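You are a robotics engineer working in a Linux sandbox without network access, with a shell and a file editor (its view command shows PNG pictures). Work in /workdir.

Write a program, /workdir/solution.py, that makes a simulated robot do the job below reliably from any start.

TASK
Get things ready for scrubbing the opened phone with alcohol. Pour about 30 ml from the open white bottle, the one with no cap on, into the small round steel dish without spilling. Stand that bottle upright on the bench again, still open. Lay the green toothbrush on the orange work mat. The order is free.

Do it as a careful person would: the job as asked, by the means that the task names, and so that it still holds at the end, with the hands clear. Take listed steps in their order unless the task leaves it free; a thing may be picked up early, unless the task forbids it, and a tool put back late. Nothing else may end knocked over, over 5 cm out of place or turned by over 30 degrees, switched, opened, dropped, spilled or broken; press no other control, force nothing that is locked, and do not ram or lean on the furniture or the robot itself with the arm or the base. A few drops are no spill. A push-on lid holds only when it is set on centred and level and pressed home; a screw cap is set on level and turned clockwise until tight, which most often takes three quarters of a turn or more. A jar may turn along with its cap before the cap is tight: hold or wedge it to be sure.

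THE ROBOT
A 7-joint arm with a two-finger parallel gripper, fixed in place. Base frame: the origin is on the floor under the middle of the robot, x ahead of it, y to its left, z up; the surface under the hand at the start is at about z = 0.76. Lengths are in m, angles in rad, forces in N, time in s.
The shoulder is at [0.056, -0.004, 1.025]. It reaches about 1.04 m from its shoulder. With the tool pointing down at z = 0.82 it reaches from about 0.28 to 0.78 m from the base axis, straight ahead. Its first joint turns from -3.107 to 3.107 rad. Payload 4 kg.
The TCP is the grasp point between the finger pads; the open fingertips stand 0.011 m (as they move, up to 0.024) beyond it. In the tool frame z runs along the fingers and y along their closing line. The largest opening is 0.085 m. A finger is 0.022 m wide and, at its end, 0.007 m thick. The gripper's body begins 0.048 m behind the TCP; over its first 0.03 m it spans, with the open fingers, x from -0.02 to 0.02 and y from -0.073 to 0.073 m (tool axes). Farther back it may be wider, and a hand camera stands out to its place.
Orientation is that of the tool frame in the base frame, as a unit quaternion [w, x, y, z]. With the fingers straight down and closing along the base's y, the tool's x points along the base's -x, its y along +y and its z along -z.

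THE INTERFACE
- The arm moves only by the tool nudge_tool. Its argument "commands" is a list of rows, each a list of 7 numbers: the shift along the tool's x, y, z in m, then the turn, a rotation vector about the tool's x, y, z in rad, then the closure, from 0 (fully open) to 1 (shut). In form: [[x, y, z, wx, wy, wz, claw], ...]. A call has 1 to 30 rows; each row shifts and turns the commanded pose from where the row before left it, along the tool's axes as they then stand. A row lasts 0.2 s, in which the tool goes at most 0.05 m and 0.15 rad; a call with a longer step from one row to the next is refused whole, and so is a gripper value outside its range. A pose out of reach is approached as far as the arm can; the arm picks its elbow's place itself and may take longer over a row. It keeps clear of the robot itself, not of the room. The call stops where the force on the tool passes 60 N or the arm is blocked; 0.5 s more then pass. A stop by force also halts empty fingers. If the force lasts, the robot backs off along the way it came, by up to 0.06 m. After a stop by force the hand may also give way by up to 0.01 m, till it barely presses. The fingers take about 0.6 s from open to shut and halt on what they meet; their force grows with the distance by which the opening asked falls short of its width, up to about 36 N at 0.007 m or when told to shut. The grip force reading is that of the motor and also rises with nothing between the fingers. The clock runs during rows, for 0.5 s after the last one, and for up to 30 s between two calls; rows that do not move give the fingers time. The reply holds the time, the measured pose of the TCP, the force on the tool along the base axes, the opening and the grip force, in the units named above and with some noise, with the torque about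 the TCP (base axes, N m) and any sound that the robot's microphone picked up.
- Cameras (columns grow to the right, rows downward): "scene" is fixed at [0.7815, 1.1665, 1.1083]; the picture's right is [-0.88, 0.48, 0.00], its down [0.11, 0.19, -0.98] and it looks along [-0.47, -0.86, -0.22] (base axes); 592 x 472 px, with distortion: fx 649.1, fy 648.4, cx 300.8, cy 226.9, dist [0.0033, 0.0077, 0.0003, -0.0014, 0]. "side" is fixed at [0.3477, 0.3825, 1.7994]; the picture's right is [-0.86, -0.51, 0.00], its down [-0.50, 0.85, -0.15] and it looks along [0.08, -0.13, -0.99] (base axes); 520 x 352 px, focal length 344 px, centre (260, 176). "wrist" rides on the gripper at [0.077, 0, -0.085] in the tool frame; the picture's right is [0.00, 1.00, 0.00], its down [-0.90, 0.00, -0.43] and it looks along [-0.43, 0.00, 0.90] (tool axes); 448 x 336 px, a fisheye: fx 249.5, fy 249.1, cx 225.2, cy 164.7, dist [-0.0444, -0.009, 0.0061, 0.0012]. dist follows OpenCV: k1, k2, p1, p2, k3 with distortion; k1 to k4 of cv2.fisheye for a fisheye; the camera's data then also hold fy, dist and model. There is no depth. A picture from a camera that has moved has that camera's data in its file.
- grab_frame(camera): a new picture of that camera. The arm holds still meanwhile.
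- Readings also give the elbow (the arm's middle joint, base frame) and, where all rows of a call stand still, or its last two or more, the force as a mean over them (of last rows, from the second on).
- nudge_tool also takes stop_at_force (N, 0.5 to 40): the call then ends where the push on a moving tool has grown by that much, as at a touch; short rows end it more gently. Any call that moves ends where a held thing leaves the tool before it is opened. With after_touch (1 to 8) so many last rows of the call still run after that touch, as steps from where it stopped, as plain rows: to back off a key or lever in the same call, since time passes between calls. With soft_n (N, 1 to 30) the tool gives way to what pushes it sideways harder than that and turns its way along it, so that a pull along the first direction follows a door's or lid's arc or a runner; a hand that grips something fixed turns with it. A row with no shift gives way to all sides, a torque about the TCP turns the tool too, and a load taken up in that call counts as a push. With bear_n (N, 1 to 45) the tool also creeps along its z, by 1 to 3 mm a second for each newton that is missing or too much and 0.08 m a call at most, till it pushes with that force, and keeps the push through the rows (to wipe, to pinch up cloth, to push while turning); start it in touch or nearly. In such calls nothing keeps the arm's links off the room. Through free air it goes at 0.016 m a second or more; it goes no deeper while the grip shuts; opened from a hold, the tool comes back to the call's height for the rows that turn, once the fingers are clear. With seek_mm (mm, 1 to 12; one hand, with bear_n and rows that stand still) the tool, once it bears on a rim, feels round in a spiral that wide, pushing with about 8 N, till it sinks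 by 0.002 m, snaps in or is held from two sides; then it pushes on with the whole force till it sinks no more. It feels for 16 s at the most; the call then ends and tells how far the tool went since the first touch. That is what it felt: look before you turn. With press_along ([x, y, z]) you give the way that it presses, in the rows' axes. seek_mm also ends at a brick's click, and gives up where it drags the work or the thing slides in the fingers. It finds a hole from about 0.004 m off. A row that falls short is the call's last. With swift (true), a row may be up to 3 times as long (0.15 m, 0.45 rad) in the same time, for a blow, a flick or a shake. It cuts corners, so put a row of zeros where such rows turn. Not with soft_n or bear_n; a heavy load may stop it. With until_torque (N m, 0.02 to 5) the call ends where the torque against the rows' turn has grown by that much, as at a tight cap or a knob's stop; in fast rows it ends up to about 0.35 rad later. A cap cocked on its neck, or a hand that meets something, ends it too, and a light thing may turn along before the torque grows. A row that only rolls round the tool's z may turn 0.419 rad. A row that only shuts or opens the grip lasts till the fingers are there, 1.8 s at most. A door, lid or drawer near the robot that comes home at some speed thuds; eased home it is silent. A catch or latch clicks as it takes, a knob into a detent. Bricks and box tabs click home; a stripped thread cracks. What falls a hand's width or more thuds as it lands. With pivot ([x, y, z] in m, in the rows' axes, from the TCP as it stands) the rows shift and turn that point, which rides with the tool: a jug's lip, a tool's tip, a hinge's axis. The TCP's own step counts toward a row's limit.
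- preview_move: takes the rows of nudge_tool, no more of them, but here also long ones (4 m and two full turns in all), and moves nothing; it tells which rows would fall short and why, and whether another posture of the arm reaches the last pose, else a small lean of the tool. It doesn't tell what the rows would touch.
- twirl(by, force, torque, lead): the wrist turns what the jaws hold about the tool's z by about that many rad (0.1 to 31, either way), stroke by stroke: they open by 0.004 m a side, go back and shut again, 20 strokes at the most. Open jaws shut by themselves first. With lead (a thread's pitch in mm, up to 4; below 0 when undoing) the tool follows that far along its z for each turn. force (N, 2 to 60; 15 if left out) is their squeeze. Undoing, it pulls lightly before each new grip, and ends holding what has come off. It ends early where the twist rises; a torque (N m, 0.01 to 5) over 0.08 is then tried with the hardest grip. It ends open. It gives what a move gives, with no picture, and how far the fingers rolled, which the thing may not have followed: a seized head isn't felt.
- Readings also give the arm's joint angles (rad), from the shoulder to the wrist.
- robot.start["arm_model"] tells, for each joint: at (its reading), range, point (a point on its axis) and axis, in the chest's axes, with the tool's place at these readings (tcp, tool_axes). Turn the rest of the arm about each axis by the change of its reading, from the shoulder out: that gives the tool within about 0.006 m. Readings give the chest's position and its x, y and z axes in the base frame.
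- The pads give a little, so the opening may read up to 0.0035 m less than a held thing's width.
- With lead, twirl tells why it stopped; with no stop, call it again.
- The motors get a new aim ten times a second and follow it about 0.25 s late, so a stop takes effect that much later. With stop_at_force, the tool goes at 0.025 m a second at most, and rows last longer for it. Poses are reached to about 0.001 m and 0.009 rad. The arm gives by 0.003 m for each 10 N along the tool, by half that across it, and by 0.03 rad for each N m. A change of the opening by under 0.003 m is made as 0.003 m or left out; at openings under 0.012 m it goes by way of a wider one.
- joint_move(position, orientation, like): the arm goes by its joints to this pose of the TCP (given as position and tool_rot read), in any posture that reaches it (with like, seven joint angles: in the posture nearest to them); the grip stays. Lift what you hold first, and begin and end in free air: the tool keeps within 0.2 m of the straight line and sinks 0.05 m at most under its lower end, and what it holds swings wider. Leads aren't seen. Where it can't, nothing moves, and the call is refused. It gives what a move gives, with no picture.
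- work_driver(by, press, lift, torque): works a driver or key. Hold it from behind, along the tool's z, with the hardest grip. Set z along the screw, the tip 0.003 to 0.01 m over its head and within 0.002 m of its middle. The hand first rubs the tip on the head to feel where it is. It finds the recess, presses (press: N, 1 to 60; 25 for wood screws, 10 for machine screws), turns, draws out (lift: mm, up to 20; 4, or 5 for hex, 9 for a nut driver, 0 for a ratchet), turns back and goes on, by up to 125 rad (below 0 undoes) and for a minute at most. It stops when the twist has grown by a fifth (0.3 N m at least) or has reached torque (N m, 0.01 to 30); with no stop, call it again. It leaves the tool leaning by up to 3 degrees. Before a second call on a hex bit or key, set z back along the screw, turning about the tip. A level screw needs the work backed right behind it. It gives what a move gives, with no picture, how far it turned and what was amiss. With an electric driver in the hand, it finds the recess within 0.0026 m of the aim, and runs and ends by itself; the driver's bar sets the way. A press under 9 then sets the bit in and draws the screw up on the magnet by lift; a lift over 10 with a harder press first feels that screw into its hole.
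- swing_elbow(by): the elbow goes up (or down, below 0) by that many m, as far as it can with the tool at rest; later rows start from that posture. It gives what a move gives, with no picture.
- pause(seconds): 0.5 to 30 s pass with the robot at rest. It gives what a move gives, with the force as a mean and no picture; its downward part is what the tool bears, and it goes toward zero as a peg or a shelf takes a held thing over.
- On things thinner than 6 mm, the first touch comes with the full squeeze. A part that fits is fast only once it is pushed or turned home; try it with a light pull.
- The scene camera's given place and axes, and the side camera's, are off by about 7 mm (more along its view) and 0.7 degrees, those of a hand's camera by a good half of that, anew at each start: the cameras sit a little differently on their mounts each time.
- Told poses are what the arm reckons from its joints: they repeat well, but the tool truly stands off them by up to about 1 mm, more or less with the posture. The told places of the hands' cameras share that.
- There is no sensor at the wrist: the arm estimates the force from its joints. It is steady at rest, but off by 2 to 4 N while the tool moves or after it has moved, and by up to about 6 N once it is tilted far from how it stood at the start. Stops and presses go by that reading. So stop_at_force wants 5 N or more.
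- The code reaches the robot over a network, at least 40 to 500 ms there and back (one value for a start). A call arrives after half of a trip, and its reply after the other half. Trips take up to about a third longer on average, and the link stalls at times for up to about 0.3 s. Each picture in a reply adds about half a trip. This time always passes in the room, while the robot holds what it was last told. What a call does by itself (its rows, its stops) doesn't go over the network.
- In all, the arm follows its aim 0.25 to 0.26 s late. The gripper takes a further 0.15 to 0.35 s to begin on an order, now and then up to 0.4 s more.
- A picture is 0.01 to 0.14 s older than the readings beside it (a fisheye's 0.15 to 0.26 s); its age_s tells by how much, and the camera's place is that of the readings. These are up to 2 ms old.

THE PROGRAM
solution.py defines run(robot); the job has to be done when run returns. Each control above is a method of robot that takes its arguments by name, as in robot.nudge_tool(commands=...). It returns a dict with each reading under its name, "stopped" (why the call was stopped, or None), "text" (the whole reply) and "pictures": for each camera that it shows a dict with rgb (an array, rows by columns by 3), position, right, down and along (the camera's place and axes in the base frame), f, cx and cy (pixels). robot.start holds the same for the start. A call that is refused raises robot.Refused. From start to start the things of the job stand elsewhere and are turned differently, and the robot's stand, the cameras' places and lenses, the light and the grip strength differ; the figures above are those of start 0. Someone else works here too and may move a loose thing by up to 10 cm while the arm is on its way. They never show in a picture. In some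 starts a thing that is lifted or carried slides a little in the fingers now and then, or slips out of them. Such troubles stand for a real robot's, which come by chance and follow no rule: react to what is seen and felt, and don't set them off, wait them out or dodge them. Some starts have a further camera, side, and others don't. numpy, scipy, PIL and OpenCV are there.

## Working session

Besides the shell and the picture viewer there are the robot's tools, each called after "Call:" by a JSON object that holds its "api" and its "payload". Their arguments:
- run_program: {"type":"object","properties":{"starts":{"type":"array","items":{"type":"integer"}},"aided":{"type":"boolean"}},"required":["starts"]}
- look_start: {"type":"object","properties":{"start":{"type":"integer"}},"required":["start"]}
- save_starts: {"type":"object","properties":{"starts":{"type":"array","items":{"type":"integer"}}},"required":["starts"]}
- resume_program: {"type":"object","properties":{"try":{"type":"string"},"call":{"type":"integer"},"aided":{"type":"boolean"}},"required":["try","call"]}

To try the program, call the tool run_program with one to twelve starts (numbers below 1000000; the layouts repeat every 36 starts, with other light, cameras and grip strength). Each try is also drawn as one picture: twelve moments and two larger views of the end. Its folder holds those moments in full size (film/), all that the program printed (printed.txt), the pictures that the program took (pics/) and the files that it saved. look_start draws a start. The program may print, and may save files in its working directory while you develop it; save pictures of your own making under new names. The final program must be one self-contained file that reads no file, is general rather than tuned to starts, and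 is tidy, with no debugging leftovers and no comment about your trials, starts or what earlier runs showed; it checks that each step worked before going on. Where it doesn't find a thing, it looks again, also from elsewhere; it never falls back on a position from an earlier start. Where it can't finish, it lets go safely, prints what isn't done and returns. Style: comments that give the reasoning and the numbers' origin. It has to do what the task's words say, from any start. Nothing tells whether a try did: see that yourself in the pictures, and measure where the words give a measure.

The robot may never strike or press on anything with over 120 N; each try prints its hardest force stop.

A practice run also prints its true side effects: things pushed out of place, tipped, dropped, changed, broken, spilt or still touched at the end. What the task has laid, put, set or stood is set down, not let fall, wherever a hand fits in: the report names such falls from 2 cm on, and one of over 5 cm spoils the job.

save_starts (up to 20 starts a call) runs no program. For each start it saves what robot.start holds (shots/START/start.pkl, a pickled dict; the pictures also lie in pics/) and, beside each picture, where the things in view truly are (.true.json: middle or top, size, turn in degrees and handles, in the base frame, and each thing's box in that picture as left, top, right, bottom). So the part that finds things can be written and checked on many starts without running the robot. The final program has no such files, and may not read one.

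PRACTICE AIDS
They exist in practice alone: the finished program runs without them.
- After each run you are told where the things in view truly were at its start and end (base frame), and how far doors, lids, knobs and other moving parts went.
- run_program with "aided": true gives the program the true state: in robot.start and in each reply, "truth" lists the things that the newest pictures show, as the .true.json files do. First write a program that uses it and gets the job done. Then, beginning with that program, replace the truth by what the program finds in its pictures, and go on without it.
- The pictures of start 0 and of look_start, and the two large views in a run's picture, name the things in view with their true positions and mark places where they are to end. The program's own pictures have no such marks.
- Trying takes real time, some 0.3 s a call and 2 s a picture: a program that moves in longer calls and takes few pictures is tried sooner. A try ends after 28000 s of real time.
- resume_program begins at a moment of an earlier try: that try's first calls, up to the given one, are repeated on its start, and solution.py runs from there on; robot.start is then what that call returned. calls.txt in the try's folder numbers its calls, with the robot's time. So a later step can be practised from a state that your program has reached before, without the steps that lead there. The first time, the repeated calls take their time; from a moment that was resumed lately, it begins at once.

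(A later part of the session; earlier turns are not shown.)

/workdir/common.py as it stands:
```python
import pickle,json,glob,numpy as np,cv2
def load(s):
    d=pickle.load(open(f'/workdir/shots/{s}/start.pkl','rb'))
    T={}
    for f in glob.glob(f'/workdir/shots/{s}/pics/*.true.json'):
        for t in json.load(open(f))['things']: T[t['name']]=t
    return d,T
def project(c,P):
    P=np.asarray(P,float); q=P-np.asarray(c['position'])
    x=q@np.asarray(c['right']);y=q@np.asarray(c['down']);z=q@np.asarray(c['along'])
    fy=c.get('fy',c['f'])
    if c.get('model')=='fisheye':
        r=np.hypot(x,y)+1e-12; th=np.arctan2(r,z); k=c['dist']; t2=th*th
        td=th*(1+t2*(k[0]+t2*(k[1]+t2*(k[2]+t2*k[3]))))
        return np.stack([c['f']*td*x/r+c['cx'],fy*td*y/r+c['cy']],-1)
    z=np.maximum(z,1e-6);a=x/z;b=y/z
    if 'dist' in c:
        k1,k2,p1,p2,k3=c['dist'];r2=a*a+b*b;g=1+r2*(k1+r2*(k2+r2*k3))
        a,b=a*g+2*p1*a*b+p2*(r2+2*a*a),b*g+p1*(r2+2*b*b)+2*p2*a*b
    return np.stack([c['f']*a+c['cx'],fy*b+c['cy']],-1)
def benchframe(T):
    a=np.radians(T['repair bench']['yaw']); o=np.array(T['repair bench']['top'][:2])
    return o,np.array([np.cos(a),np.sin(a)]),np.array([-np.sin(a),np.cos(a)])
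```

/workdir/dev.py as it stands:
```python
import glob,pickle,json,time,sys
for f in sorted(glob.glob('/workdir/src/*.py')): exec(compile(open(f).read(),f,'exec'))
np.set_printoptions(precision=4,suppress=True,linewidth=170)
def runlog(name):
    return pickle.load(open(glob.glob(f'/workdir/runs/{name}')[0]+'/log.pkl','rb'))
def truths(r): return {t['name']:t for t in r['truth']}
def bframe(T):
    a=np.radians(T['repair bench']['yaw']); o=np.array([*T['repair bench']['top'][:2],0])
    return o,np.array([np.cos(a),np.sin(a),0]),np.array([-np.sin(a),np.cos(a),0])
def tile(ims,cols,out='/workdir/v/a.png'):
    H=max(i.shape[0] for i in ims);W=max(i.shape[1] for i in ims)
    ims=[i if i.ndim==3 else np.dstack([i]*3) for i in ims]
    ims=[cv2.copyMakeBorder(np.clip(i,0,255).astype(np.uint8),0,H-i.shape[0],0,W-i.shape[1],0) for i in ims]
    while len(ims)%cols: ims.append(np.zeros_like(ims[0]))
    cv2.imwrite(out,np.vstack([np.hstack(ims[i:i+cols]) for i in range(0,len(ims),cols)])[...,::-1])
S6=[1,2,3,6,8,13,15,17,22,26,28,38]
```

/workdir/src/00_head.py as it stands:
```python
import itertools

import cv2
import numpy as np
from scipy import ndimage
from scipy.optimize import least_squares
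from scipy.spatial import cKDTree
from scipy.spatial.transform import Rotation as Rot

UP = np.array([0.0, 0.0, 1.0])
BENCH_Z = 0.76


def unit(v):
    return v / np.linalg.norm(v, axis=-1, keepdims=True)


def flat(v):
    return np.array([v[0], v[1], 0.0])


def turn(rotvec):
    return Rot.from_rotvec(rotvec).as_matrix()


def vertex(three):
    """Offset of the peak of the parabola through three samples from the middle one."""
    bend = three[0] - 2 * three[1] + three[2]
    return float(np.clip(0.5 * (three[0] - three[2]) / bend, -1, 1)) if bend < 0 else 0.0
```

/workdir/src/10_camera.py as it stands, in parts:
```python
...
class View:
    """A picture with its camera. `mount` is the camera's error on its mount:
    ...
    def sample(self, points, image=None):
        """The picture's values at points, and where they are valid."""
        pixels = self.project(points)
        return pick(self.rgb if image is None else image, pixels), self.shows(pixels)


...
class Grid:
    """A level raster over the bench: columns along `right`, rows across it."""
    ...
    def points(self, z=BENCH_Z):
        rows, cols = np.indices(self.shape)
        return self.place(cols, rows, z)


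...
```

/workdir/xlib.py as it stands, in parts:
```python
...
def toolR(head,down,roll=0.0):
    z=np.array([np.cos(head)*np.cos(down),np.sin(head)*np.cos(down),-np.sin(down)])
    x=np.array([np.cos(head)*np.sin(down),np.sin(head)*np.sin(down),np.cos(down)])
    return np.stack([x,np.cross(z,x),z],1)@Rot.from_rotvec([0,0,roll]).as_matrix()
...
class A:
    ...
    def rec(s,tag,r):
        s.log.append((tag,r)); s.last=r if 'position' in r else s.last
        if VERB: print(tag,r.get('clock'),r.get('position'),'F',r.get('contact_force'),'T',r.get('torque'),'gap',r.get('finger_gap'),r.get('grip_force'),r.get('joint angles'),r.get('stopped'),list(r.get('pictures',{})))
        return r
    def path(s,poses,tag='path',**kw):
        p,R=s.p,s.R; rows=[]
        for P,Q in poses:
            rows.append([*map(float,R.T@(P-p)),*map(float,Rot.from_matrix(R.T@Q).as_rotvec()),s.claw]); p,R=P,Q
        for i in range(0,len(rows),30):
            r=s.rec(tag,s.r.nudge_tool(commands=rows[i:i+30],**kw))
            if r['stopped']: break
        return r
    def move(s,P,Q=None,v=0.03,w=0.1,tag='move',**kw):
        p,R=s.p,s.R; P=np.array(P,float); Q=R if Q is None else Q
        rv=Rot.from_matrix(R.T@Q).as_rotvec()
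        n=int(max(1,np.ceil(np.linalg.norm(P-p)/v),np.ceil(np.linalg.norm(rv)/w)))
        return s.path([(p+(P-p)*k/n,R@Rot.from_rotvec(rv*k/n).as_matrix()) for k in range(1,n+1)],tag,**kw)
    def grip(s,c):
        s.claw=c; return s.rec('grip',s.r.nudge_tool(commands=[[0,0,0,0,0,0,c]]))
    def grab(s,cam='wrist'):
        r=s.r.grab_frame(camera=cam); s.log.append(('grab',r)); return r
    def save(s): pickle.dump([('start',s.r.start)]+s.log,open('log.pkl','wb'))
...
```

View /workdir/v/a.png

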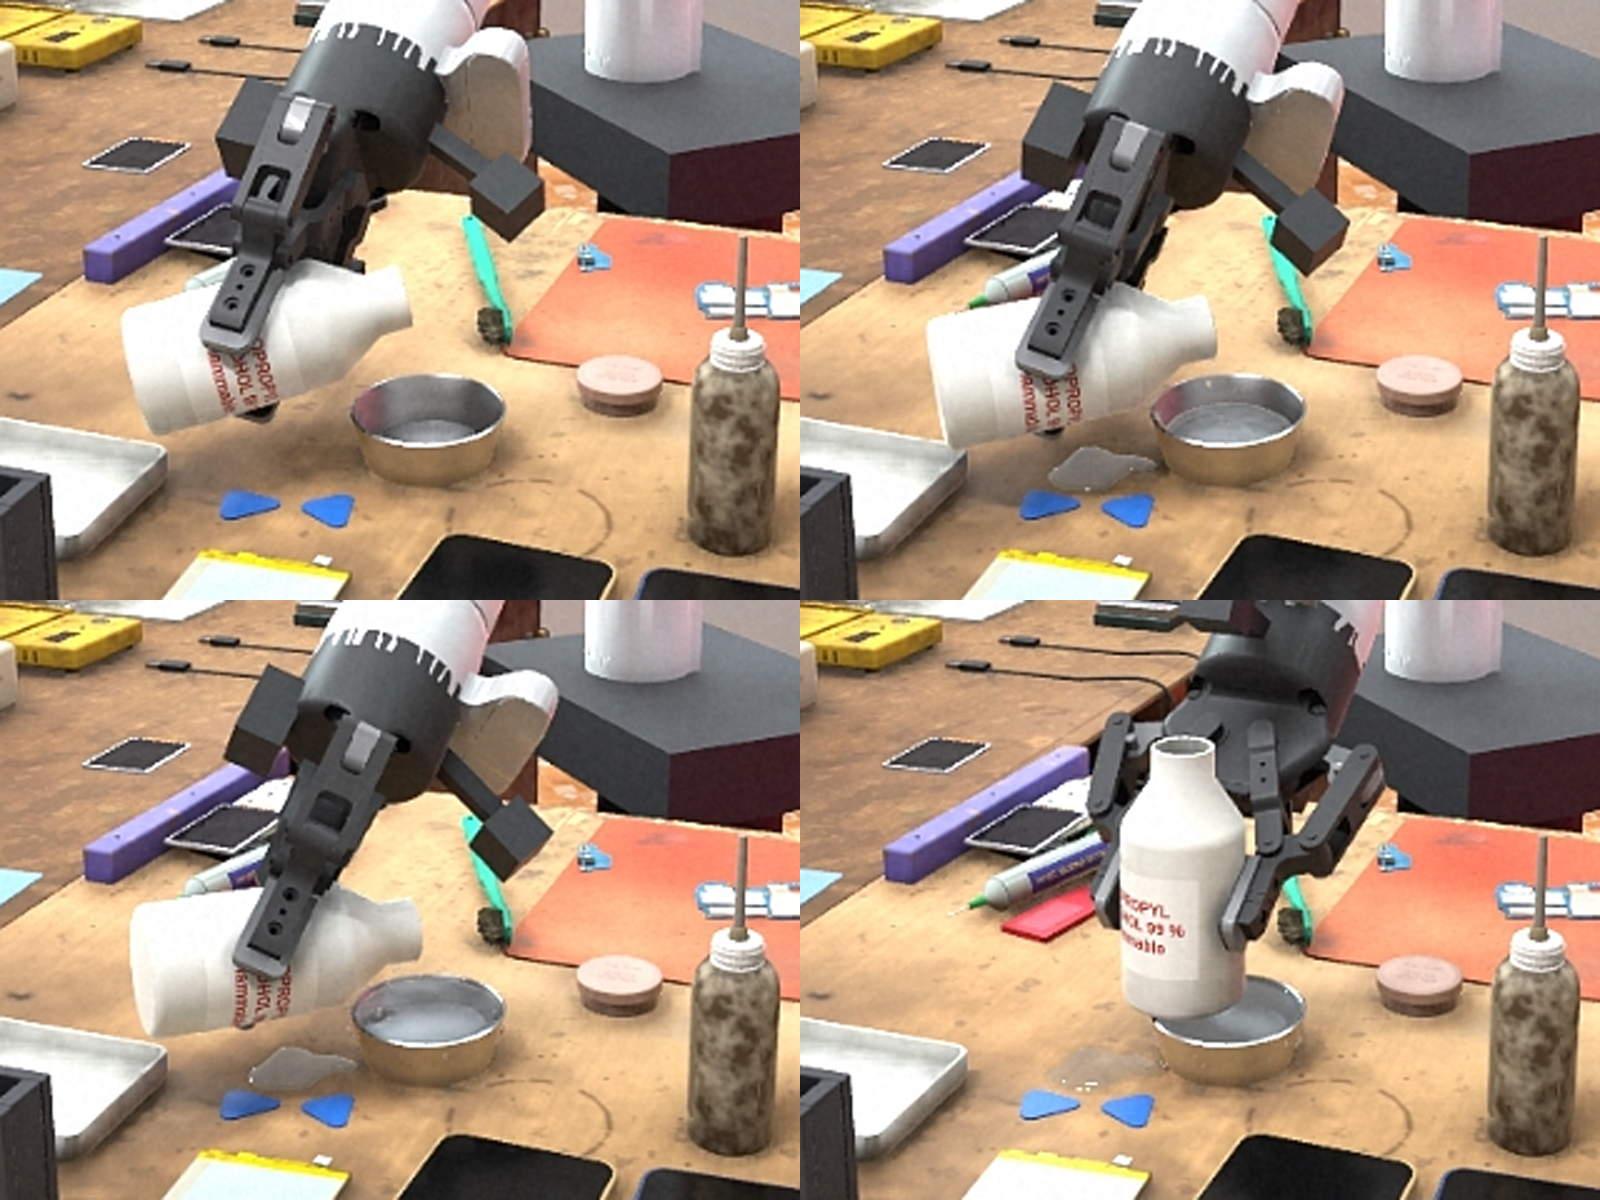

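```bash
cd /workdir && cat > x2.py <<'E'
def run(robot):
    a=A(robot); a.claw=1.0
    try:
        B=np.array([0.597,0.477,0.867]); D=np.array([0.516,0.574,0.771])
        a.rec('p',robot.pause(seconds=1.5)); a.grab()
        p0,R0=a.p,a.R
        mouth=R0.T@(np.array([B[0],B[1],0.925])-p0); up=R0.T@[0,0,1]
        head=np.arctan2(R0[1,2],R0[0,2]); Rb=toolR(head,np.radians(35))
        def pose(th):
            th=np.radians(th)
            c=(np.cos(th)-np.sin(np.radians(35))**2)/np.cos(np.radians(35))**2
            R=Rb@Rot.from_rotvec([0,0,-np.arccos(np.clip(c,-1,1))]).as_matrix()
            ax=R@up; d=np.array([ax[0],ax[1],0]); d=d/np.linalg.norm(d) if th>0.1 else -Rb[:,1]
            dn=d*np.cos(th)-np.array([0,0,np.sin(th)])
            z=max(0.76+0.025+0.115*np.cos(th)+0.014*np.sin(th),0.783+0.025)
            L=np.array([D[0],D[1],z])+LIP*d
            return L-0.013*dn-R@mouth,R
        a.move(pose(0)[0]+[0,0,.02],pose(0)[1],v=0.015)
        a.path([pose(d) for d in np.arange(4,69,4)],'pre'); a.rec('p',robot.pause(seconds=1))
        for k,prof in enumerate(PROFS):
            a.path([pose(d) for d in prof],'pour'); a.rec('p',robot.pause(seconds=0.5)); a.grab(); a.grab('scene')
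        a.path([pose(d) for d in np.arange(64,-1,-4)]); a.move(p0,R0,v=0.015); a.rec('p',robot.pause(seconds=2)); a.grab(); a.grab('scene'); 
        a.move(p0-[0,0,.05],R0,v=0.008); a.rec('p',robot.pause(seconds=1)); a.grab(); a.grip(0); a.move(a.p-0.08*R0[:,2]); a.move(a.p+[0,0,.1])
        for hd,pt,dist in((0.3,65,0.13),(0.3,35,0.15)):
            R=toolR(head+hd,np.radians(pt)); al=R@[-0.43,0,0.9]
            a.move(D-(dist+0.07)*al-R@[0.077,0,-0.085]-R@[0.03,0,0],R); a.rec('p',robot.pause(seconds=0.5)); a.grab()
    finally:
        a.save()
E
cat > cfg.py <<'E'
LIP=-0.004
PROFS=[[72,76,80,84,87]+[87]*12+[82,76,70,68]]
E
cat xlib.py cfg.py x2.py > solution.py
```

```text
(no output)
```

Call:
{"api": "resume_program", "payload": {"try": "004_start0", "call": 20}}

```text
start 0: the program crashed; ended at 46 s after 6 calls; force stops 0; side effects: alcohol refill tipped; alcohol refill is still touched; picture: runs/007_start0/film.png
truly, at the start (base frame, m): alcohol refill bottle middle [0.597, 0.478, 0.817], turned 101.0 degrees; steel dish middle [0.516, 0.574, 0.771], turned 35.0 degrees; repair bench top [0.63, 0.572, 0.76], turned -45.0 degrees; cleaning toothbrush middle [0.409, 0.407, 0.766], turned -109.0 degrees; silicone work mat middle [0.285, 0.52, 0.761], turned -47.0 degrees; bath start button middle [0.614, -0.034, 0.81], slid to -0.0 (shut 0.0, open 0.002); small display middle [0.526, 0.112, 0.761], turned -44.0 degrees; bath lid middle [0.694, -0.064, 0.848], turned to -0.0 degrees (shut 0.0, open 100.0); large data plug middle [0.447, -0.1, 0.763], turned -45.0 degrees; booster button middle [0.479, -0.192, 0.784], slid to -0.0 (shut 0.0, open 0.002); small data plug middle [0.386, -0.161, 0.763], turned -45.0 degrees;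 ultrasonic bath middle [0.68, -0.051, 0.802], turned -135.0 degrees; heating plate dial middle [0.735, 0.107, 0.821], turned to 0.0 degrees (shut 0.0, open 180.0); battery booster middle [0.534, -0.201, 0.774], turned -135.0 degrees; black data lead middle [0.318, -0.031, 0.715]; button phone board middle [0.495, 0.273, 0.768], turned -51.0 degrees
truly, at the end (base frame, m): alcohol refill bottle middle [0.574, 0.552, 0.831], turned 153.0 degrees; steel dish middle [0.516, 0.574, 0.771], turned 35.0 degrees; repair bench top [0.63, 0.572, 0.76], turned -45.0 degrees; cleaning toothbrush middle [0.409, 0.407, 0.766], turned -109.0 degrees; silicone work mat middle [0.285, 0.52, 0.761], turned -47.0 degrees; opening pick middle [0.599, 0.581, 0.761], turned 65.0 degrees; opening pick middle [0.571, 0.602, 0.761], turned -5.0 degrees; parts tray middle [0.682, 0.534, 0.767], turned -45.0 degrees; replacement battery middle [0.633, 0.661, 0.762], turned -42.0 degrees; star screwdriver middle [0.726, 0.622, 0.822], turned -45.0 degrees; plastic opening wedge middle [0.531, 0.399, 0.762], turned -57.0 degrees; flat screwdriver middle [0.743, 0.605, 0.822], turned -45.0 degrees; screwdriver rack middle [0.735, 0.615, 0.794], turned -45.0 degrees; tin lid middle [0.414, 0.567, 0.77], turned -45.0 degrees; solder paste tin middle [0.414, 0.567, 0.766], turned -45.0 degrees; three-wing screwdriver middle [0.76, 0.588, 0.822], turned -45.0 degrees
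truly, parts that move: bath start button slides from 0 (shut) to 2 (open) mm: -0 at the start, -0 to -0 on the way, -0 at the end; bath lid turns from 0 (shut) to 100 (open) degrees: -0 at the start, -0 to -0 on the way, -0 at the end; booster button slides from 0 (shut) to 2 (open) mm: -0 at the start, -0 to -0 on the way, -0 at the end; heating plate dial turns from 0 (shut) to 180 (open) degrees: 0 at the start, 0 to 0 on the way, 0 at the end; syringe plunger slides from 0 (shut) to 19 (open) mm: 0 at the start, 0 to 0 on the way, 0 at the end; bottle side slides from 0 (shut) to 5 (open) mm: -0 at the start, -0 to -0 on the way, -0 at the end
Traceback (most recent call last):
  File "solution.py", line 89, in run
    a.path([pose(d) for d in prof],'pour'); a.rec('p',robot.pause(seconds=0.5)); a.grab(); a.grab('scene')
    ~~~~~~^^^^^^^^^^^^^^^^^^^^^^^^^^^^^^^^
  File "solution.py", line 25, in path
    r=s.rec(tag,s.r.nudge_tool(commands=rows[i:i+30],**kw))
                ~~~~~~~~~~~~~~^^^^^^^^^^^^^^^^^^^^^^^^^^^^
Refused: row 19 steps farther than a row can; nothing moved
```

```bash
cd /workdir && sed -i "s/a.path(\[pose(d) for d in prof\],'pour')/a.path([pose(d) for d in prof],'pour',swift=SWIFT)/" x2.py && cat > cfg.py <<'E'
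LIP=-0.004; SWIFT=False
PROFS=[[72,76,80,84,87]+[87]*12+[82,77,72,68]]
E
cat xlib.py cfg.py x2.py > solution.py
```

```text
(no output)
```

Call:
{"api": "resume_program", "payload": {"try": "004_start0", "call": 20}}

```text
start 0: the program ran to its end; ended at 80 s after 26 calls; force stops 0; side effects: none; picture: runs/008_start0/film.png
truly, at the start (base frame, m): alcohol refill bottle middle [0.597, 0.478, 0.817], turned 101.0 degrees; steel dish middle [0.516, 0.574, 0.771], turned 35.0 degrees; repair bench top [0.63, 0.572, 0.76], turned -45.0 degrees; cleaning toothbrush middle [0.409, 0.407, 0.766], turned -109.0 degrees; silicone work mat middle [0.285, 0.52, 0.761], turned -47.0 degrees; bath start button middle [0.614, -0.034, 0.81], slid to -0.0 (shut 0.0, open 0.002); small display middle [0.526, 0.112, 0.761], turned -44.0 degrees; bath lid middle [0.694, -0.064, 0.848], turned to -0.0 degrees (shut 0.0, open 100.0); large data plug middle [0.447, -0.1, 0.763], turned -45.0 degrees; booster button middle [0.479, -0.192, 0.784], slid to -0.0 (shut 0.0, open 0.002); small data plug middle [0.386, -0.161, 0.763], turned -45.0 degrees; ultrasonic bath middle [0.68, -0.051, 0.802], turned -135.0 degrees; heating plate dial middle [0.735, 0.107, 0.821], turned to 0.0 degrees (shut 0.0, open 180.0); battery booster middle [0.534, -0.201, 0.774], turned -135.0 degrees; black data lead middle [0.318, -0.031, 0.715]; button phone board middle [0.495, 0.273, 0.768], turned -51.0 degrees
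truly, at the end (base frame, m): alcohol refill bottle middle [0.597, 0.478, 0.817], turned 101.0 degrees; steel dish middle [0.516, 0.574, 0.771], turned 35.0 degrees; repair bench top [0.63, 0.572, 0.76], turned -45.0 degrees; cleaning toothbrush middle [0.409, 0.407, 0.766], turned -109.0 degrees; silicone work mat middle [0.285, 0.52, 0.761], turned -47.0 degrees; tin lid middle [0.414, 0.567, 0.77], turned -45.0 degrees; solder paste tin middle [0.414, 0.567, 0.766], turned -45.0 degrees; plastic opening wedge middle [0.531, 0.399, 0.762], turned -57.0 degrees; flux syringe middle [0.54, 0.367, 0.77], turned 27.0 degrees; charging board middle [0.338, 0.412, 0.763], turned -117.0 degrees; syringe plunger middle [0.473, 0.334, 0.771], slid to 0.0 (shut 0.0, open 0.019); opening pick middle [0.571, 0.602, 0.761], turned -5.0 degrees; opening pick middle [0.599, 0.581, 0.761], turned 65.0 degrees; phone main board middle [0.288, 0.505, 0.763], turned -28.0 degrees; bottle side middle [0.445, 0.679, 0.797], slid to -0.0 (shut 0.0, open 0.005); spout cap middle [0.435, 0.69, 0.867], turned -45.0 degrees
truly, parts that move: bath start button slides from 0 (shut) to 2 (open) mm: -0 at the start, -0 to -0 on the way, -0 at the end; bath lid turns from 0 (shut) to 100 (open) degrees: -0 at the start, -0 to -0 on the way, -0 at the end; booster button slides from 0 (shut) to 2 (open) mm: -0 at the start, -0 to -0 on the way, -0 at the end; heating plate dial turns from 0 (shut) to 180 (open) degrees: 0 at the start, 0 to 0 on the way, 0 at the end; syringe plunger slides from 0 (shut) to 19 (open) mm: 0 at the start, 0 to 0 on the way, 0 at the end; bottle side slides from 0 (shut) to 5 (open) mm: -0 at the start, -0 to -0 on the way, -0 at the end
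```

```bash
cd /workdir && cat > t_pour.py <<'E'
import sys,glob,cv2,numpy as np
from dev import tile
ims=[]
for run in sys.argv[1:]:
    d=glob.glob(f'runs/{run}*')[0]
    w=sorted(glob.glob(d+'/pics/*_wrist.png')); s=sorted(glob.glob(d+'/pics/*_scene.png'))
    ims+=[cv2.resize(cv2.imread(s[-1])[300:468,100:324],None,fx=2,fy=2,interpolation=cv2.INTER_CUBIC)]
    ims+=[cv2.imread(f) for f in w[-2:]]
    ims+=[cv2.resize(cv2.imread(w[-4])[100:268,112:336],None,fx=2,fy=2,interpolation=cv2.INTER_CUBIC)]
tile([i[...,::-1] for i in ims],4)
E
python t_pour.py 008
```

```text
(no output)
```

View /workdir/v/a.png

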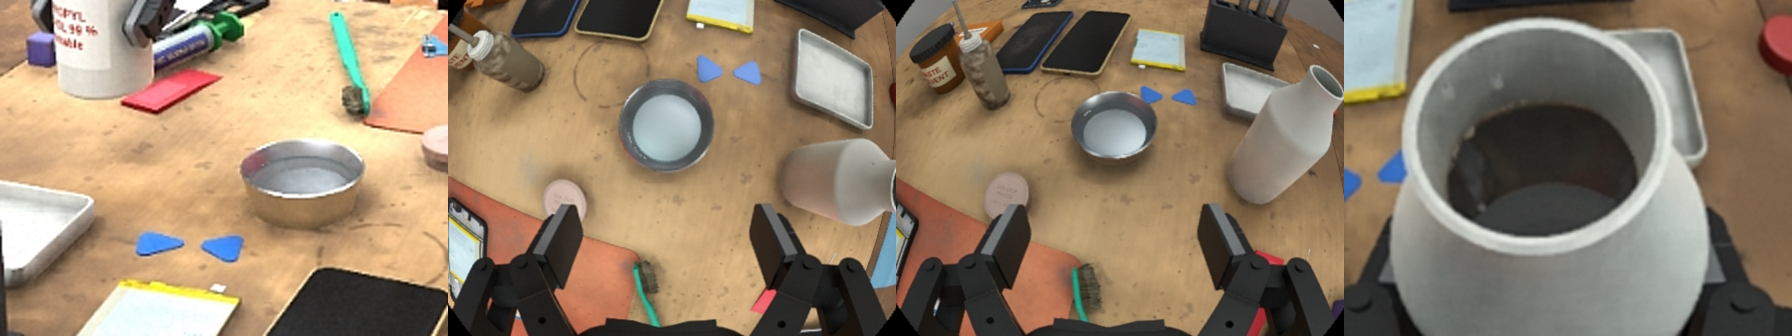

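```bash
cd /workdir && cat > t_col.py <<'E'
from dev import *
from common import load
rows=[]
for s in range(40):
    d,T=load(s); o,u,v=bframe(T)
    out=[s]
    for cam in('scene','wrist'):
        V=View(d['pictures'][cam]); L=np.log(cv2.GaussianBlur(V.rgb.astype(np.float32),(0,0),.8)+8)
        def col(P):
            c,ok=V.sample(np.array(P),L)
            if ok.sum()<3: return [np.nan]*3
            c=c[ok]; return [np.median(c[:,0]-c[:,1]),np.median(c[:,1]-c[:,2]),np.exp(np.median(c[:,1]))]
        out+=col([o+a*u+b*v+.76*UP for a in np.arange(-.19,-.1,.01) for b in np.arange(-.33,-.2,.01)])
        out+=col([o+a*u+b*v+.76*UP for a in np.arange(-.06,.06,.01) for b in np.arange(-.17,-.05,.01)])
    rows.append(out)
R=np.array(rows)
print(np.nanpercentile(R[:,1:],[0,10,50,90,100],axis=0).round(2))
ims=[]
for s in [0,6,7,8,14,16,25,28,38,21]:
    d,T=load(s); o,u,v=bframe(T)
    g=Grid(o-.3*v-.1*u,(1.2,1.0),.004,u)
    for cam in('scene','wrist'):
        c,ok=View(d['pictures'][cam]).sample(g.points()); ims.append((c*ok[...,None])[::-1])
tile(ims,6)
E
python t_col.py
```

```text
[[  0.01  -0.   105.93   0.09   0.06 120.71  -0.08  -0.11  46.24   0.15   0.21  71.55]
 [  0.4    0.23 111.76   0.15   0.2  131.87   0.35   0.24  93.22   0.17   0.27 137.85]
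 [  0.47   0.28 129.04   0.21   0.33 153.95   0.46   0.29 132.36   0.21   0.31 161.93]
 [  0.56   0.34 141.     0.27   0.39 174.71   0.51   0.33 150.3    0.24   0.36 181.06]
 [  0.59   0.39 204.34   0.29   0.44 198.54   0.67   0.39 188.22   0.27   0.39 217.01]]
```

View /workdir/v/a.png

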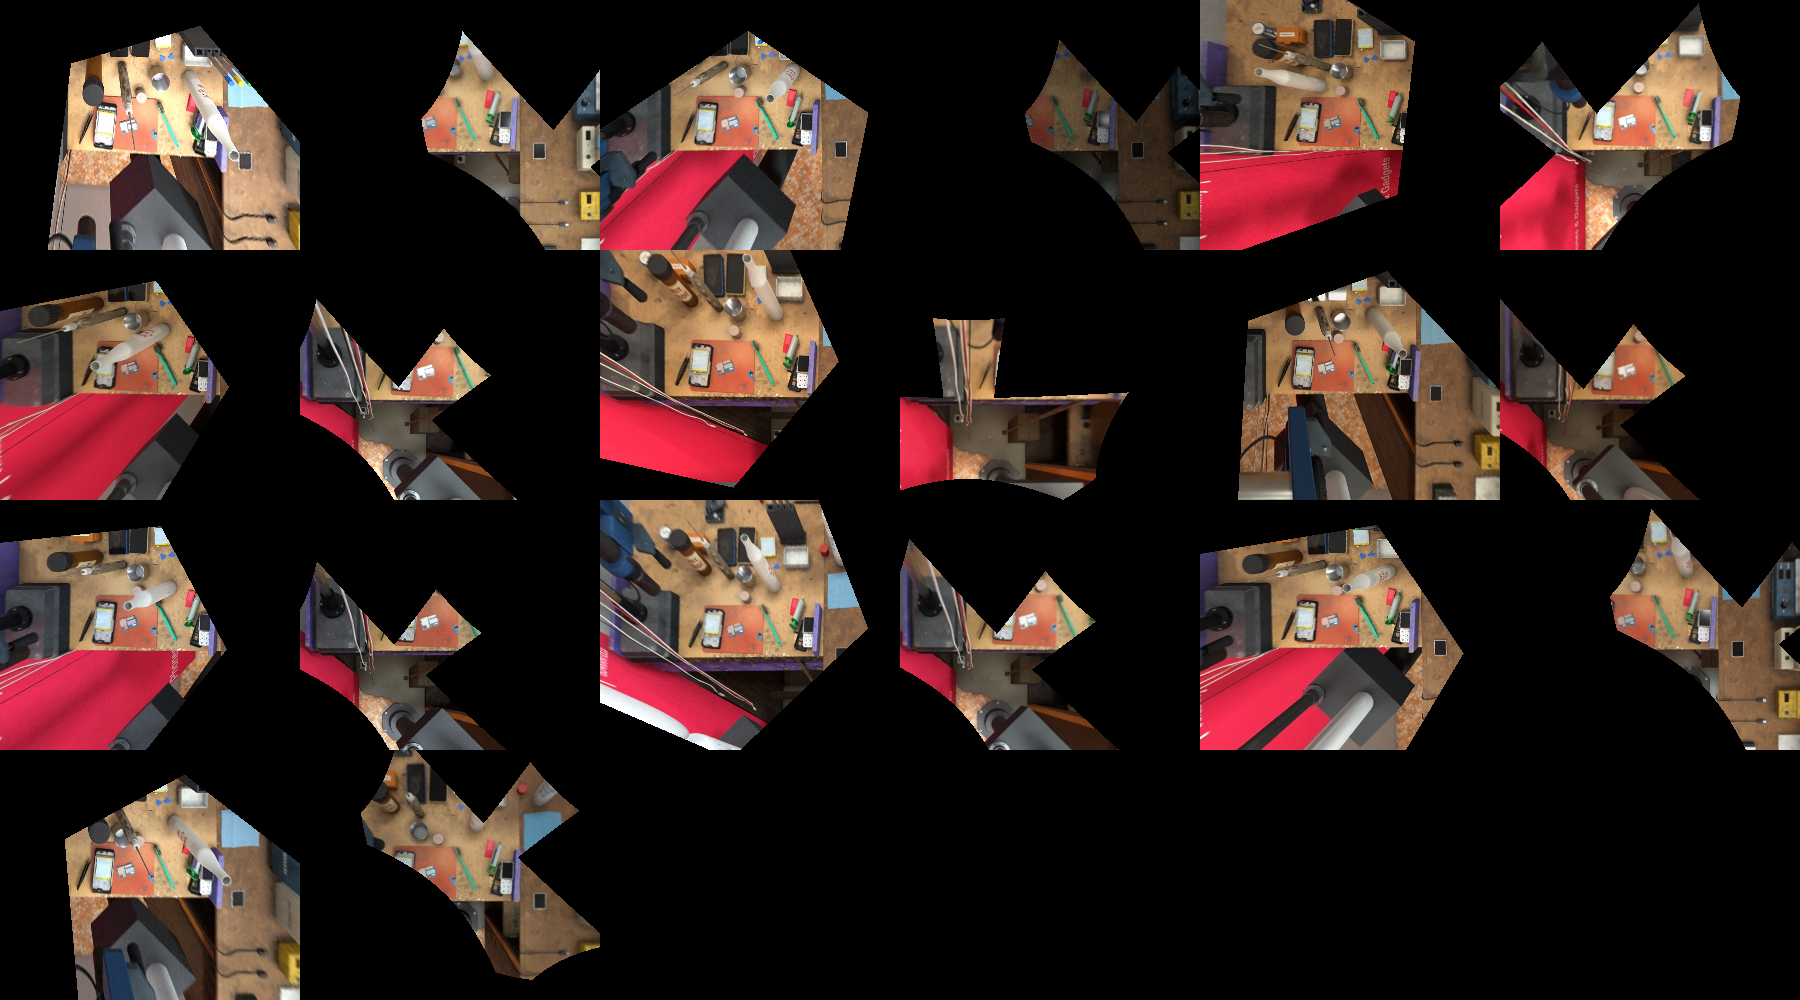

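```bash
cd /workdir && cat > src/20_things.py <<'E'
# ---------------------------------------------------------------- flat things

def tints(rgb):
    """log(red/green), log(green/blue) and log(green): the first two don't depend on the light's strength."""
    logs = np.log(cv2.GaussianBlur(rgb.astype(np.float32), (0, 0), 0.7) + 8)
    return logs[..., 0] - logs[..., 1], logs[..., 1] - logs[..., 2], logs[..., 1]


def is_orange(rgb):
    """The mat reads (0.47, 0.29) in the two tints, the wood (0.21, 0.32), red things (over 1, under 0)."""
    red, yellow, _ = tints(rgb)
    return (red - yellow > 0.03) & (red > 0.3) & (red < 0.95) & (yellow > 0.1)


def is_wood(rgb):
    red, yellow, _ = tints(rgb)
    return (red > 0.05) & (yellow > 0.15) & (red - yellow < 0.03)


def is_green(rgb):
    """The brush's handle: far less red than green, and no more blue than green, unlike cloths and picks."""
    red, yellow, _ = tints(rgb)
    return (red < -0.3) & (yellow > -0.02)


def evidence(views, grid, z, weigh):
    """Mean over the views of a per-pixel weight, laid onto the plane z; 0 where no view sees it."""
    total, count = np.zeros(grid.shape, np.float32), np.zeros(grid.shape, np.float32)
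    points = grid.points(z)
    for view in views:
        values, valid = view.sample(points, weigh(view.rgb).astype(np.float32))
        total += values * valid
        count += valid
    return total / np.maximum(count, 1)


def best_box(weights, grid, size, angles):
    """The box of that size with the highest mean weight: (mean, centre, direction of its first side)."""
    side = int(np.hypot(*grid.shape))
    cells = tuple(int(round(s / grid.step)) | 1 for s in size)
    best = (-np.inf,)
    for angle in angles:
        c, s = np.cos(angle), np.sin(angle)
        back = np.array([[c, -s], [s, c]])
        back = np.c_[back, np.array(grid.shape[::-1]) / 2 - back @ [side / 2, side / 2]]
        turned = cv2.warpAffine(weights, back, (side, side), flags=cv2.INTER_LINEAR | cv2.WARP_INVERSE_MAP,
                                borderValue=float(weights.min()))
        _, mean, _, spot = cv2.minMaxLoc(cv2.blur(turned, cells))
        if mean > best[0]:
            best = mean, grid.place(*(back @ [*spot, 1])), c * grid.right + s * grid.ahead
    return best


class Mat:
    """The work mat, which also serves as the bench's frame: `right` runs along its long side and
    `ahead` along its short one, both as seen from the robot."""

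    def __init__(self, centre, along):
        self.centre = flat(centre)
        self.right = along * np.sign(np.cross(UP, along) @ self.centre)
        self.ahead = np.cross(UP, self.right)
        self.heading = np.arctan2(self.ahead[1], self.ahead[0])

    def place(self, right, ahead, z):
        return self.centre + np.multiply.outer(right, self.right) + np.multiply.outer(ahead, self.ahead) \
            + np.multiply.outer(z, UP)


def find_mat(views):
    """The box of the mat's size with the most orange and the least wood in it, or None."""
    def weigh(rgb):
        return is_orange(rgb) - 1.0 * is_wood(rgb)

    grid = Grid(np.zeros(3), (1.9, 1.9), 0.01)
    _, centre, along = best_box(evidence(views, grid, BENCH_Z, weigh), grid, MAT_SIZE, np.radians(np.arange(0, 180, 6)))
    grid = Grid(centre, (0.42, 0.42), 0.002, along)
    share, centre, along = best_box(evidence(views, grid, BENCH_Z, weigh), grid, MAT_SIZE,
                                    np.radians(np.arange(-12, 12.1, 0.5)))
    # The phone and its boards cover a third of the mat, and bottles may hide as much again.
    return Mat(centre, along) if share > 0.25 else None
E
python - <<'E'
import re
s=open('/workdir/src/00_head.py').read()
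s=s.replace("BENCH_Z = 0.76\n","BENCH_Z = 0.76\nMAT_SIZE = (0.257, 0.207)\n")
open('/workdir/src/00_head.py','w').write(s)
E
cat > t_mat.py <<'E'
from dev import *
from common import load
E=[]
for s in range(40):
    d,T=load(s); m=T['silicone work mat']; row=[s]
    for cams in(('scene',),('scene','wrist')):
        M=find_mat([View(d['pictures'][c]) for c in cams])
        if M is None: row+=[np.nan]*3; continue
        e=(M.centre-m['centre']); row+=[e@M.right*1000,e@M.ahead*1000,(np.degrees(M.heading)-90-m['yaw']+180)%360-180]
    E.append(row)
E=np.array(E); print(E[np.argsort(-np.nan_to_num(np.abs(E[:,1:]/[10,10,2,10,10,2]),nan=99).max(1))][:12].round(1)); print(np.nanstd(E,0),np.nanmean(E,0))
E
time python t_mat.py
```

```text
[[  0.  271.7 309.7 -91.  943.3 728.9 -94.5]
 [  3.  -45.3 -54.7  92.5 -40.9 -47.   97. ]
 [  8.  -14.1 -33.8  94.  -16.5 -20.2  89. ]
 [ 13.  -23.8 -51.6  93.  -31.  -16.   91.5]
 [ 31.  -24.2 -22.1  93.  -27.7 -22.9  91.5]
 [  4.  -54.2 -40.2  91.  -32.  -26.7  92.5]
 [ 17.  -35.4 -45.1  92.5 -35.6 -28.1  91.5]
 [  9.  -35.  -22.   91.5 -32.6 -22.3  92.5]
 [ 14.  -11.  -19.   92.  -11.  -19.   92. ]
 [ 20.  -31.4 -24.4  92.    0.9  -4.4   1.5]
 [ 15.  -18.3 -28.9  92.  -21.  -14.8  92. ]
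 [ 38.  -28.4 -37.4  92.  -28.5 -24.1  91.5]]
[ 11.5434 101.8397  98.7173  66.1578 169.9058 147.5554  55.9218] [19.5    21.6581  5.1555 35.025  40.8398 12.0955 20.7125]
real	0m5.216s
user	0m4.628s
sys	0m0.630s
```

```bash
cd /workdir && cat > t_mat2.py <<'E'
from dev import *
from common import load
ims=[]
for s in [0,3,8,13,31,4,17,9,14,20,15,38]:
    d,T=load(s); o,u,v=bframe(T)
    g=Grid(o-.3*v-.2*u,(.6,.5),.002,u)
    V=View(d['pictures']['scene'])
    c,ok=V.sample(g.points()); ims.append((c*ok[...,None])[::-1])
    ims.append(128+120*evidence([V],g,.76,lambda r:is_orange(r)-1.*is_wood(r))[::-1])
tile(ims,6)
E
python t_mat2.py
```

```text
(no output)
```

View /workdir/v/a.png

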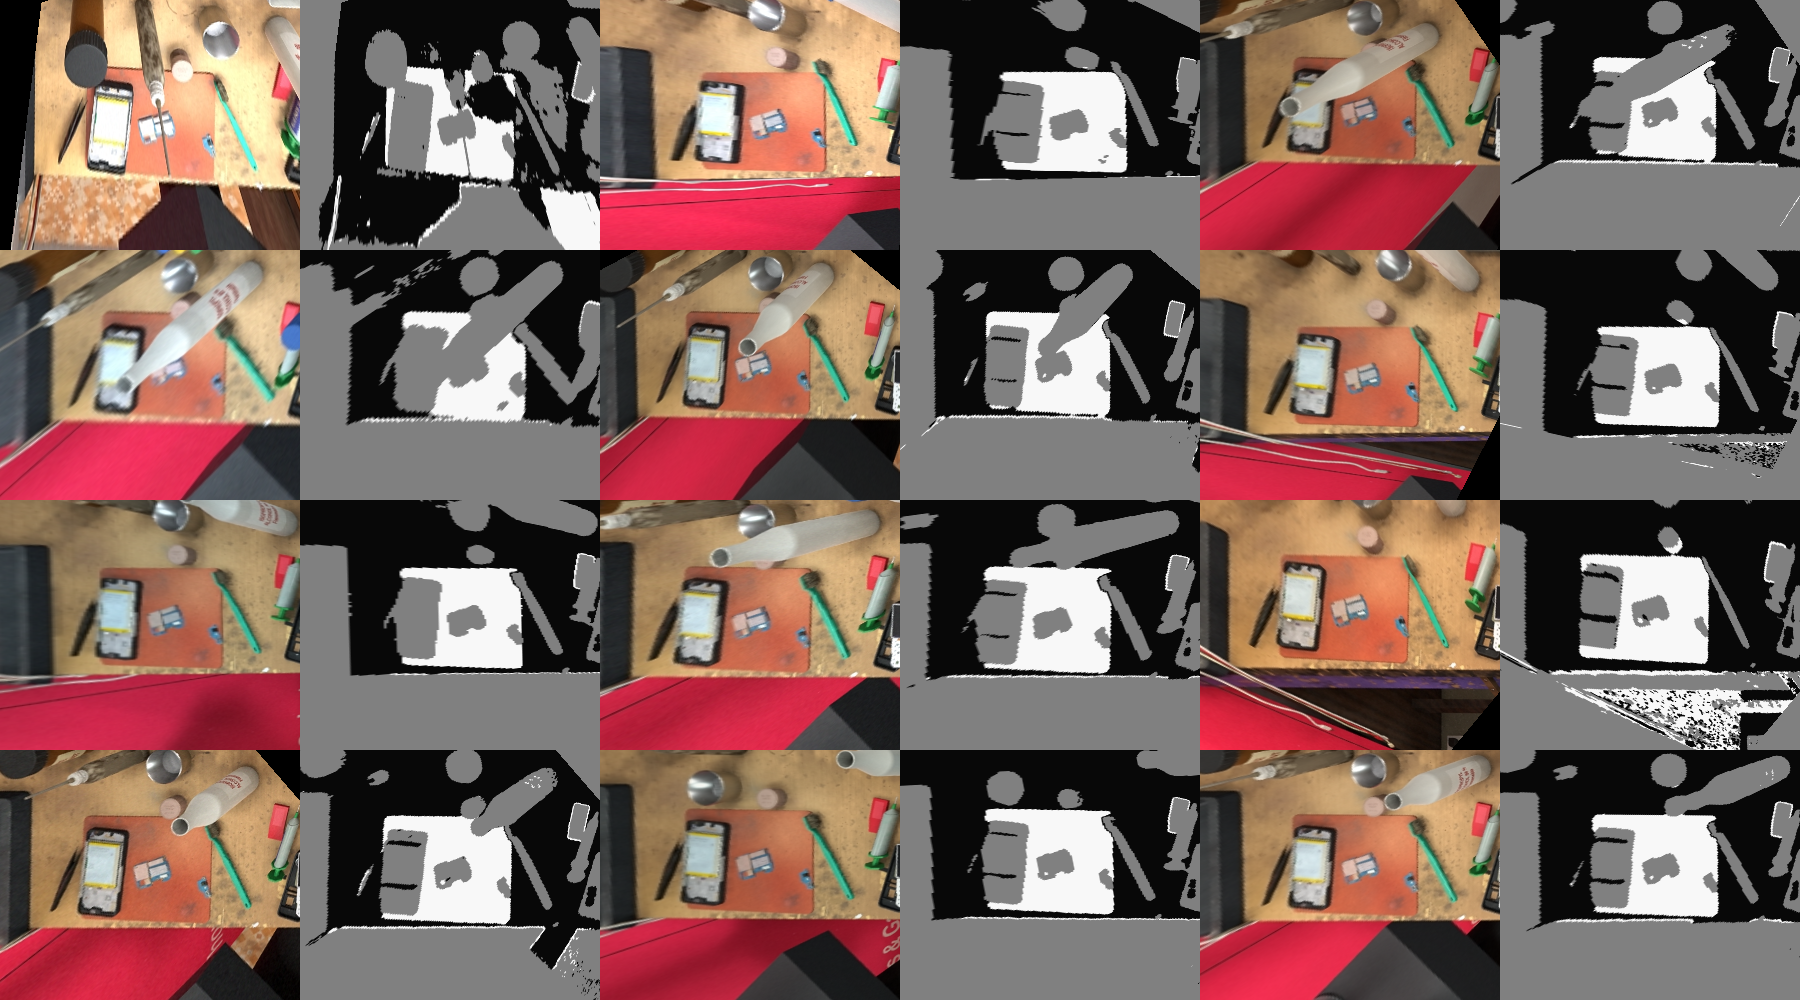

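```bash
cd /workdir && python - <<'E'
s=open('src/20_things.py').read()
s=s.replace('''def is_orange(rgb):
    """The mat reads (0.47, 0.29) in the two tints, the wood (0.21, 0.32), red things (over 1, under 0)."""
    red, yellow, _ = tints(rgb)
    return (red - yellow > 0.03) & (red > 0.3) & (red < 0.95) & (yellow > 0.1)


def is_wood(rgb):
    red, yellow, _ = tints(rgb)
    return (red > 0.05) & (yellow > 0.15) & (red - yellow < 0.03)
''','''def orangeness(rgb):
    """1 on the mat, -1 on wood, 0 on all else. The mat reads (0.47, 0.29) in the two tints and the
    wood (0.21, 0.32); the line between them is slanted because a colour cast moves both tints."""
    red, yellow, _ = tints(rgb)
    warm = (red > 0.05) & (red < 0.95) & (yellow > 0.12)
    return np.clip((red - 0.5 * yellow - 0.18) / 0.04, -1, 1) * warm
''')
s=s.replace('''def best_box(weights, grid, size, angles):
    """The box of that size with the highest mean weight: (mean, centre, direction of its first side)."""
    side = int(np.hypot(*grid.shape))
    cells = tuple(int(round(s / grid.step)) | 1 for s in size)
''','''def best_box(weights, grid, size, border, angles):
    """The box of that size whose mean weight most exceeds that of a border round it:
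    (the excess, its centre, the direction of its first side)."""
    side = int(np.hypot(*grid.shape))
    inner, outer = (tuple(int(round((s + more) / grid.step)) | 1 for s in size) for more in (0, 2 * border))
    part = np.prod(inner) / np.prod(outer)
''')
s=s.replace('''flags=cv2.INTER_LINEAR | cv2.WARP_INVERSE_MAP,
                                borderValue=float(weights.min()))
        _, mean, _, spot = cv2.minMaxLoc(cv2.blur(turned, cells))
        if mean > best[0]:
            best = mean,''','''flags=cv2.INTER_LINEAR | cv2.WARP_INVERSE_MAP)
        _, excess, _, spot = cv2.minMaxLoc((cv2.blur(turned, inner) - cv2.blur(turned, outer)) / (1 - part))
        if excess > best[0]:
            best = excess,''')
i=s.index('def find_mat')
s=s[:i]+'''def find_mat(views):
    """The box of the mat's size that has orange inside and wood round it, or None."""
    grid = Grid(np.zeros(3), (1.9, 1.9), 0.01)
    _, centre, _ = best_box(evidence(views, grid, BENCH_Z, orangeness), grid, MAT_SIZE, 0.04, np.radians(range(0, 180, 10)))
    grid = Grid(centre, (0.46, 0.46), 0.003)
    contrast, centre, along = best_box(evidence(views, grid, BENCH_Z, orangeness), grid, MAT_SIZE, 0.018,
                                       np.radians(range(180)))
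    print(round(contrast,2),end=' ')
    # A bare mat would score 2; the phone, its boards and things in the line of sight take up to half of that.
    return Mat(centre, along) if contrast > 0.6 else None
'''
open('src/20_things.py','w').write(s)
E
time python t_mat.py
```

```text
0.84 1.02 1.36 1.19 1.24 1.17 1.27 1.22 1.37 1.19 1.2 1.16 1.25 1.22 1.29 1.29 0.92 0.92 1.17 1.18 1.24 1.24 1.45 1.16 1.26 1.24 0.89 0.93 1.4 1.38 1.3 1.15 1.39 1.2 1.25 1.25 1.3 1.24 1.32 1.01 1.19 1.28 1.23 1.25 1.25 1.19 1.4 1.35 1.41 1.34 1.1 1.21 1.12 1.02 1.41 0.77 1.33 1.05 1.44 1.42 1.35 1.18 1.04 1.15 1.16 0.94 1.31 1.23 1.19 1.29 1.13 1.21 1.1 1.16 1.37 1.21 1.23 1.22 1.35 1.32 [[  0.  273.9 308.  -90.    7.5 -13.5   0. ]
 [ 28.   41.5 -31.    1.   28.7 -33.5   2. ]
 [ 13.   29.3   1.7  -6.   27.7  -1.3  -2. ]
 [ 26.   -4.1  29.2  -4.   -0.6  26.2  -3. ]
 [  3.   28.5  -8.8   1.   28.5  -8.8   1. ]
 [  8.   14.1  17.9  -4.    9.5   2.7  -5. ]
 [ 19.   15.  -25.    2.   15.    2.7   0. ]
 [ 17.   23.4   0.1   0.   22.4  -5.4   0. ]
 [  5.   18.8  20.5  -1.   18.8  20.5  -1. ]
 [  4.   16.2 -20.1   1.   15.9 -18.5   1. ]
 [  7.   19.1  -5.5   0.   17.8  -2.8   0. ]
 [  2.  -18.    0.9  -1.  -14.    0.6  -1. ]]
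[11.5434 43.8071 49.4556 14.0798 10.549  10.6079  1.4403] [19.5    12.2394  8.4455 -2.6     5.9082  0.0244 -0.025 ]
real	0m7.516s
user	0m7.499s
sys	0m0.220s
```

```bash
cd /workdir && python - <<'E'
s=open('src/20_things.py').read()
s=s.replace('''    red, yellow, _ = tints(rgb)
    warm = (red > 0.05) & (red < 0.95) & (yellow > 0.12)
    return np.clip((red - 0.5 * yellow - 0.18) / 0.04, -1, 1) * warm
''','''    red, yellow, light = tints(rgb)
    # Dark brown furniture has the mat's tints, but under half of its brightness.
    warm = (red > 0.05) & (red < 0.95) & (yellow > 0.12) & (light > np.median(light) - 0.7)
    return np.clip((red - 0.5 * yellow - 0.18) / 0.04, -1, 1) * warm
''')
open('src/20_things.py','w').write(s)
E
python t_mat.py | tail -14; sed -i "/print(round(contrast/d" src/20_things.py
python - <<'E'
import pickle,numpy as np
np.set_printoptions(precision=3,suppress=True,linewidth=150)
d=pickle.load(open('/workdir/shots/0/start.pkl','rb'))
m=d['arm_model']
for k in m: print(k,np.array(m[k]).tolist())
print(d.keys())
E
```

```text
0.83 1.0 1.33 1.18 1.19 1.12 1.25 1.2 1.34 1.14 1.15 1.12 1.23 1.2 1.25 1.27 0.91 0.9 1.14 1.15 1.23 1.22 1.4 1.13 1.23 1.22 0.87 0.91 1.37 1.36 1.28 1.13 1.36 1.19 1.24 1.23 1.28 1.23 1.3 0.99 1.17 1.26 1.2 1.23 1.22 1.18 1.39 1.35 1.37 1.3 1.09 1.2 1.08 0.99 1.38 0.76 1.29 1.02 1.41 1.4 1.34 1.17 1.01 1.12 1.12 0.93 1.28 1.2 1.17 1.27 1.1 1.19 1.08 1.15 1.34 1.2 1.19 1.18 1.33 1.31 [[ 28.   29.5 -31.    1.   28.7 -33.5   2. ]
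 [ 13.   32.3   1.7  -6.   27.7  -1.6  -1. ]
 [  3.   31.5  -8.8   1.   31.5  -8.8   1. ]
 [  7.   30.1  -5.    0.   17.1  -4.5   0. ]
 [ 26.   -4.1  29.2  -4.   -0.6  26.2  -3. ]
 [ 17.   25.4   0.6   0.   22.4  -5.4   0. ]
 [  8.   14.1  17.9  -4.    9.5   2.7  -5. ]
 [ 19.   15.  -25.    2.   14.9   2.7   1. ]
 [  5.   21.8  20.5  -1.   20.8  20.9  -1. ]
 [ 10.   -5.7 -18.9   1.   -2.4 -13.8   4. ]
 [  4.   18.2 -19.4   1.   18.9 -18.5   1. ]
 [  2.  -18.    1.2   0.  -14.   -2.4  -1. ]]
[11.5434 12.9792 12.4294  1.4925 10.817  10.4351  1.4483] [19.5     6.0968  0.3286 -0.35    6.4054 -0.0248  0.05  ]
at [-0.79447, 0.65677, -1.58738, 1.46102, 0.66218, 1.66679, 2.42042]
range [[-3.05433, 3.05433], [-2.19911, 2.19911], [-3.05433, 3.05433], [0.03491, 2.53073], [-3.05433, 3.05433], [-2.04204, 2.04204], [-3.05433, 3.05433]]
point [[0.06, 0.0, -0.1284], [0.0562, -0.0038, 0.0], [0.1416, -0.0999, 0.1666], [0.228, -0.188, 0.3371], [0.3801, -0.0474, 0.3612], [0.4591, 0.0224, 0.3714], [0.4593, 0.0225, 0.204]]
axis [[0.0, 0.0, 1.0], [0.7135, 0.7006, 0.0], [-0.4278, 0.4357, -0.7919], [-0.5666, 0.5534, 0.6105], [-0.7469, -0.6578, -0.0969], [-0.6608, 0.7505, -0.0017], [-0.0019, 0.0006, 1.0]]
slides [False, False, False, False, False, False, False]
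tcp [0.4596, 0.0224, 0.0619]
tool_axes [[-1.0, -0.0007, -0.0019], [-0.0007, 1.0, -0.0006], [0.0019, -0.0006, -1.0]]
dict_keys(['stopped', 'text', 'clock', 'position', 'tool_rot', 'contact_force', 'torque', 'finger_gap', 'grip_force', 'joint angles', 'elbow', 'chest position', 'chest axes', 'pictures', 'arm_model'])
```

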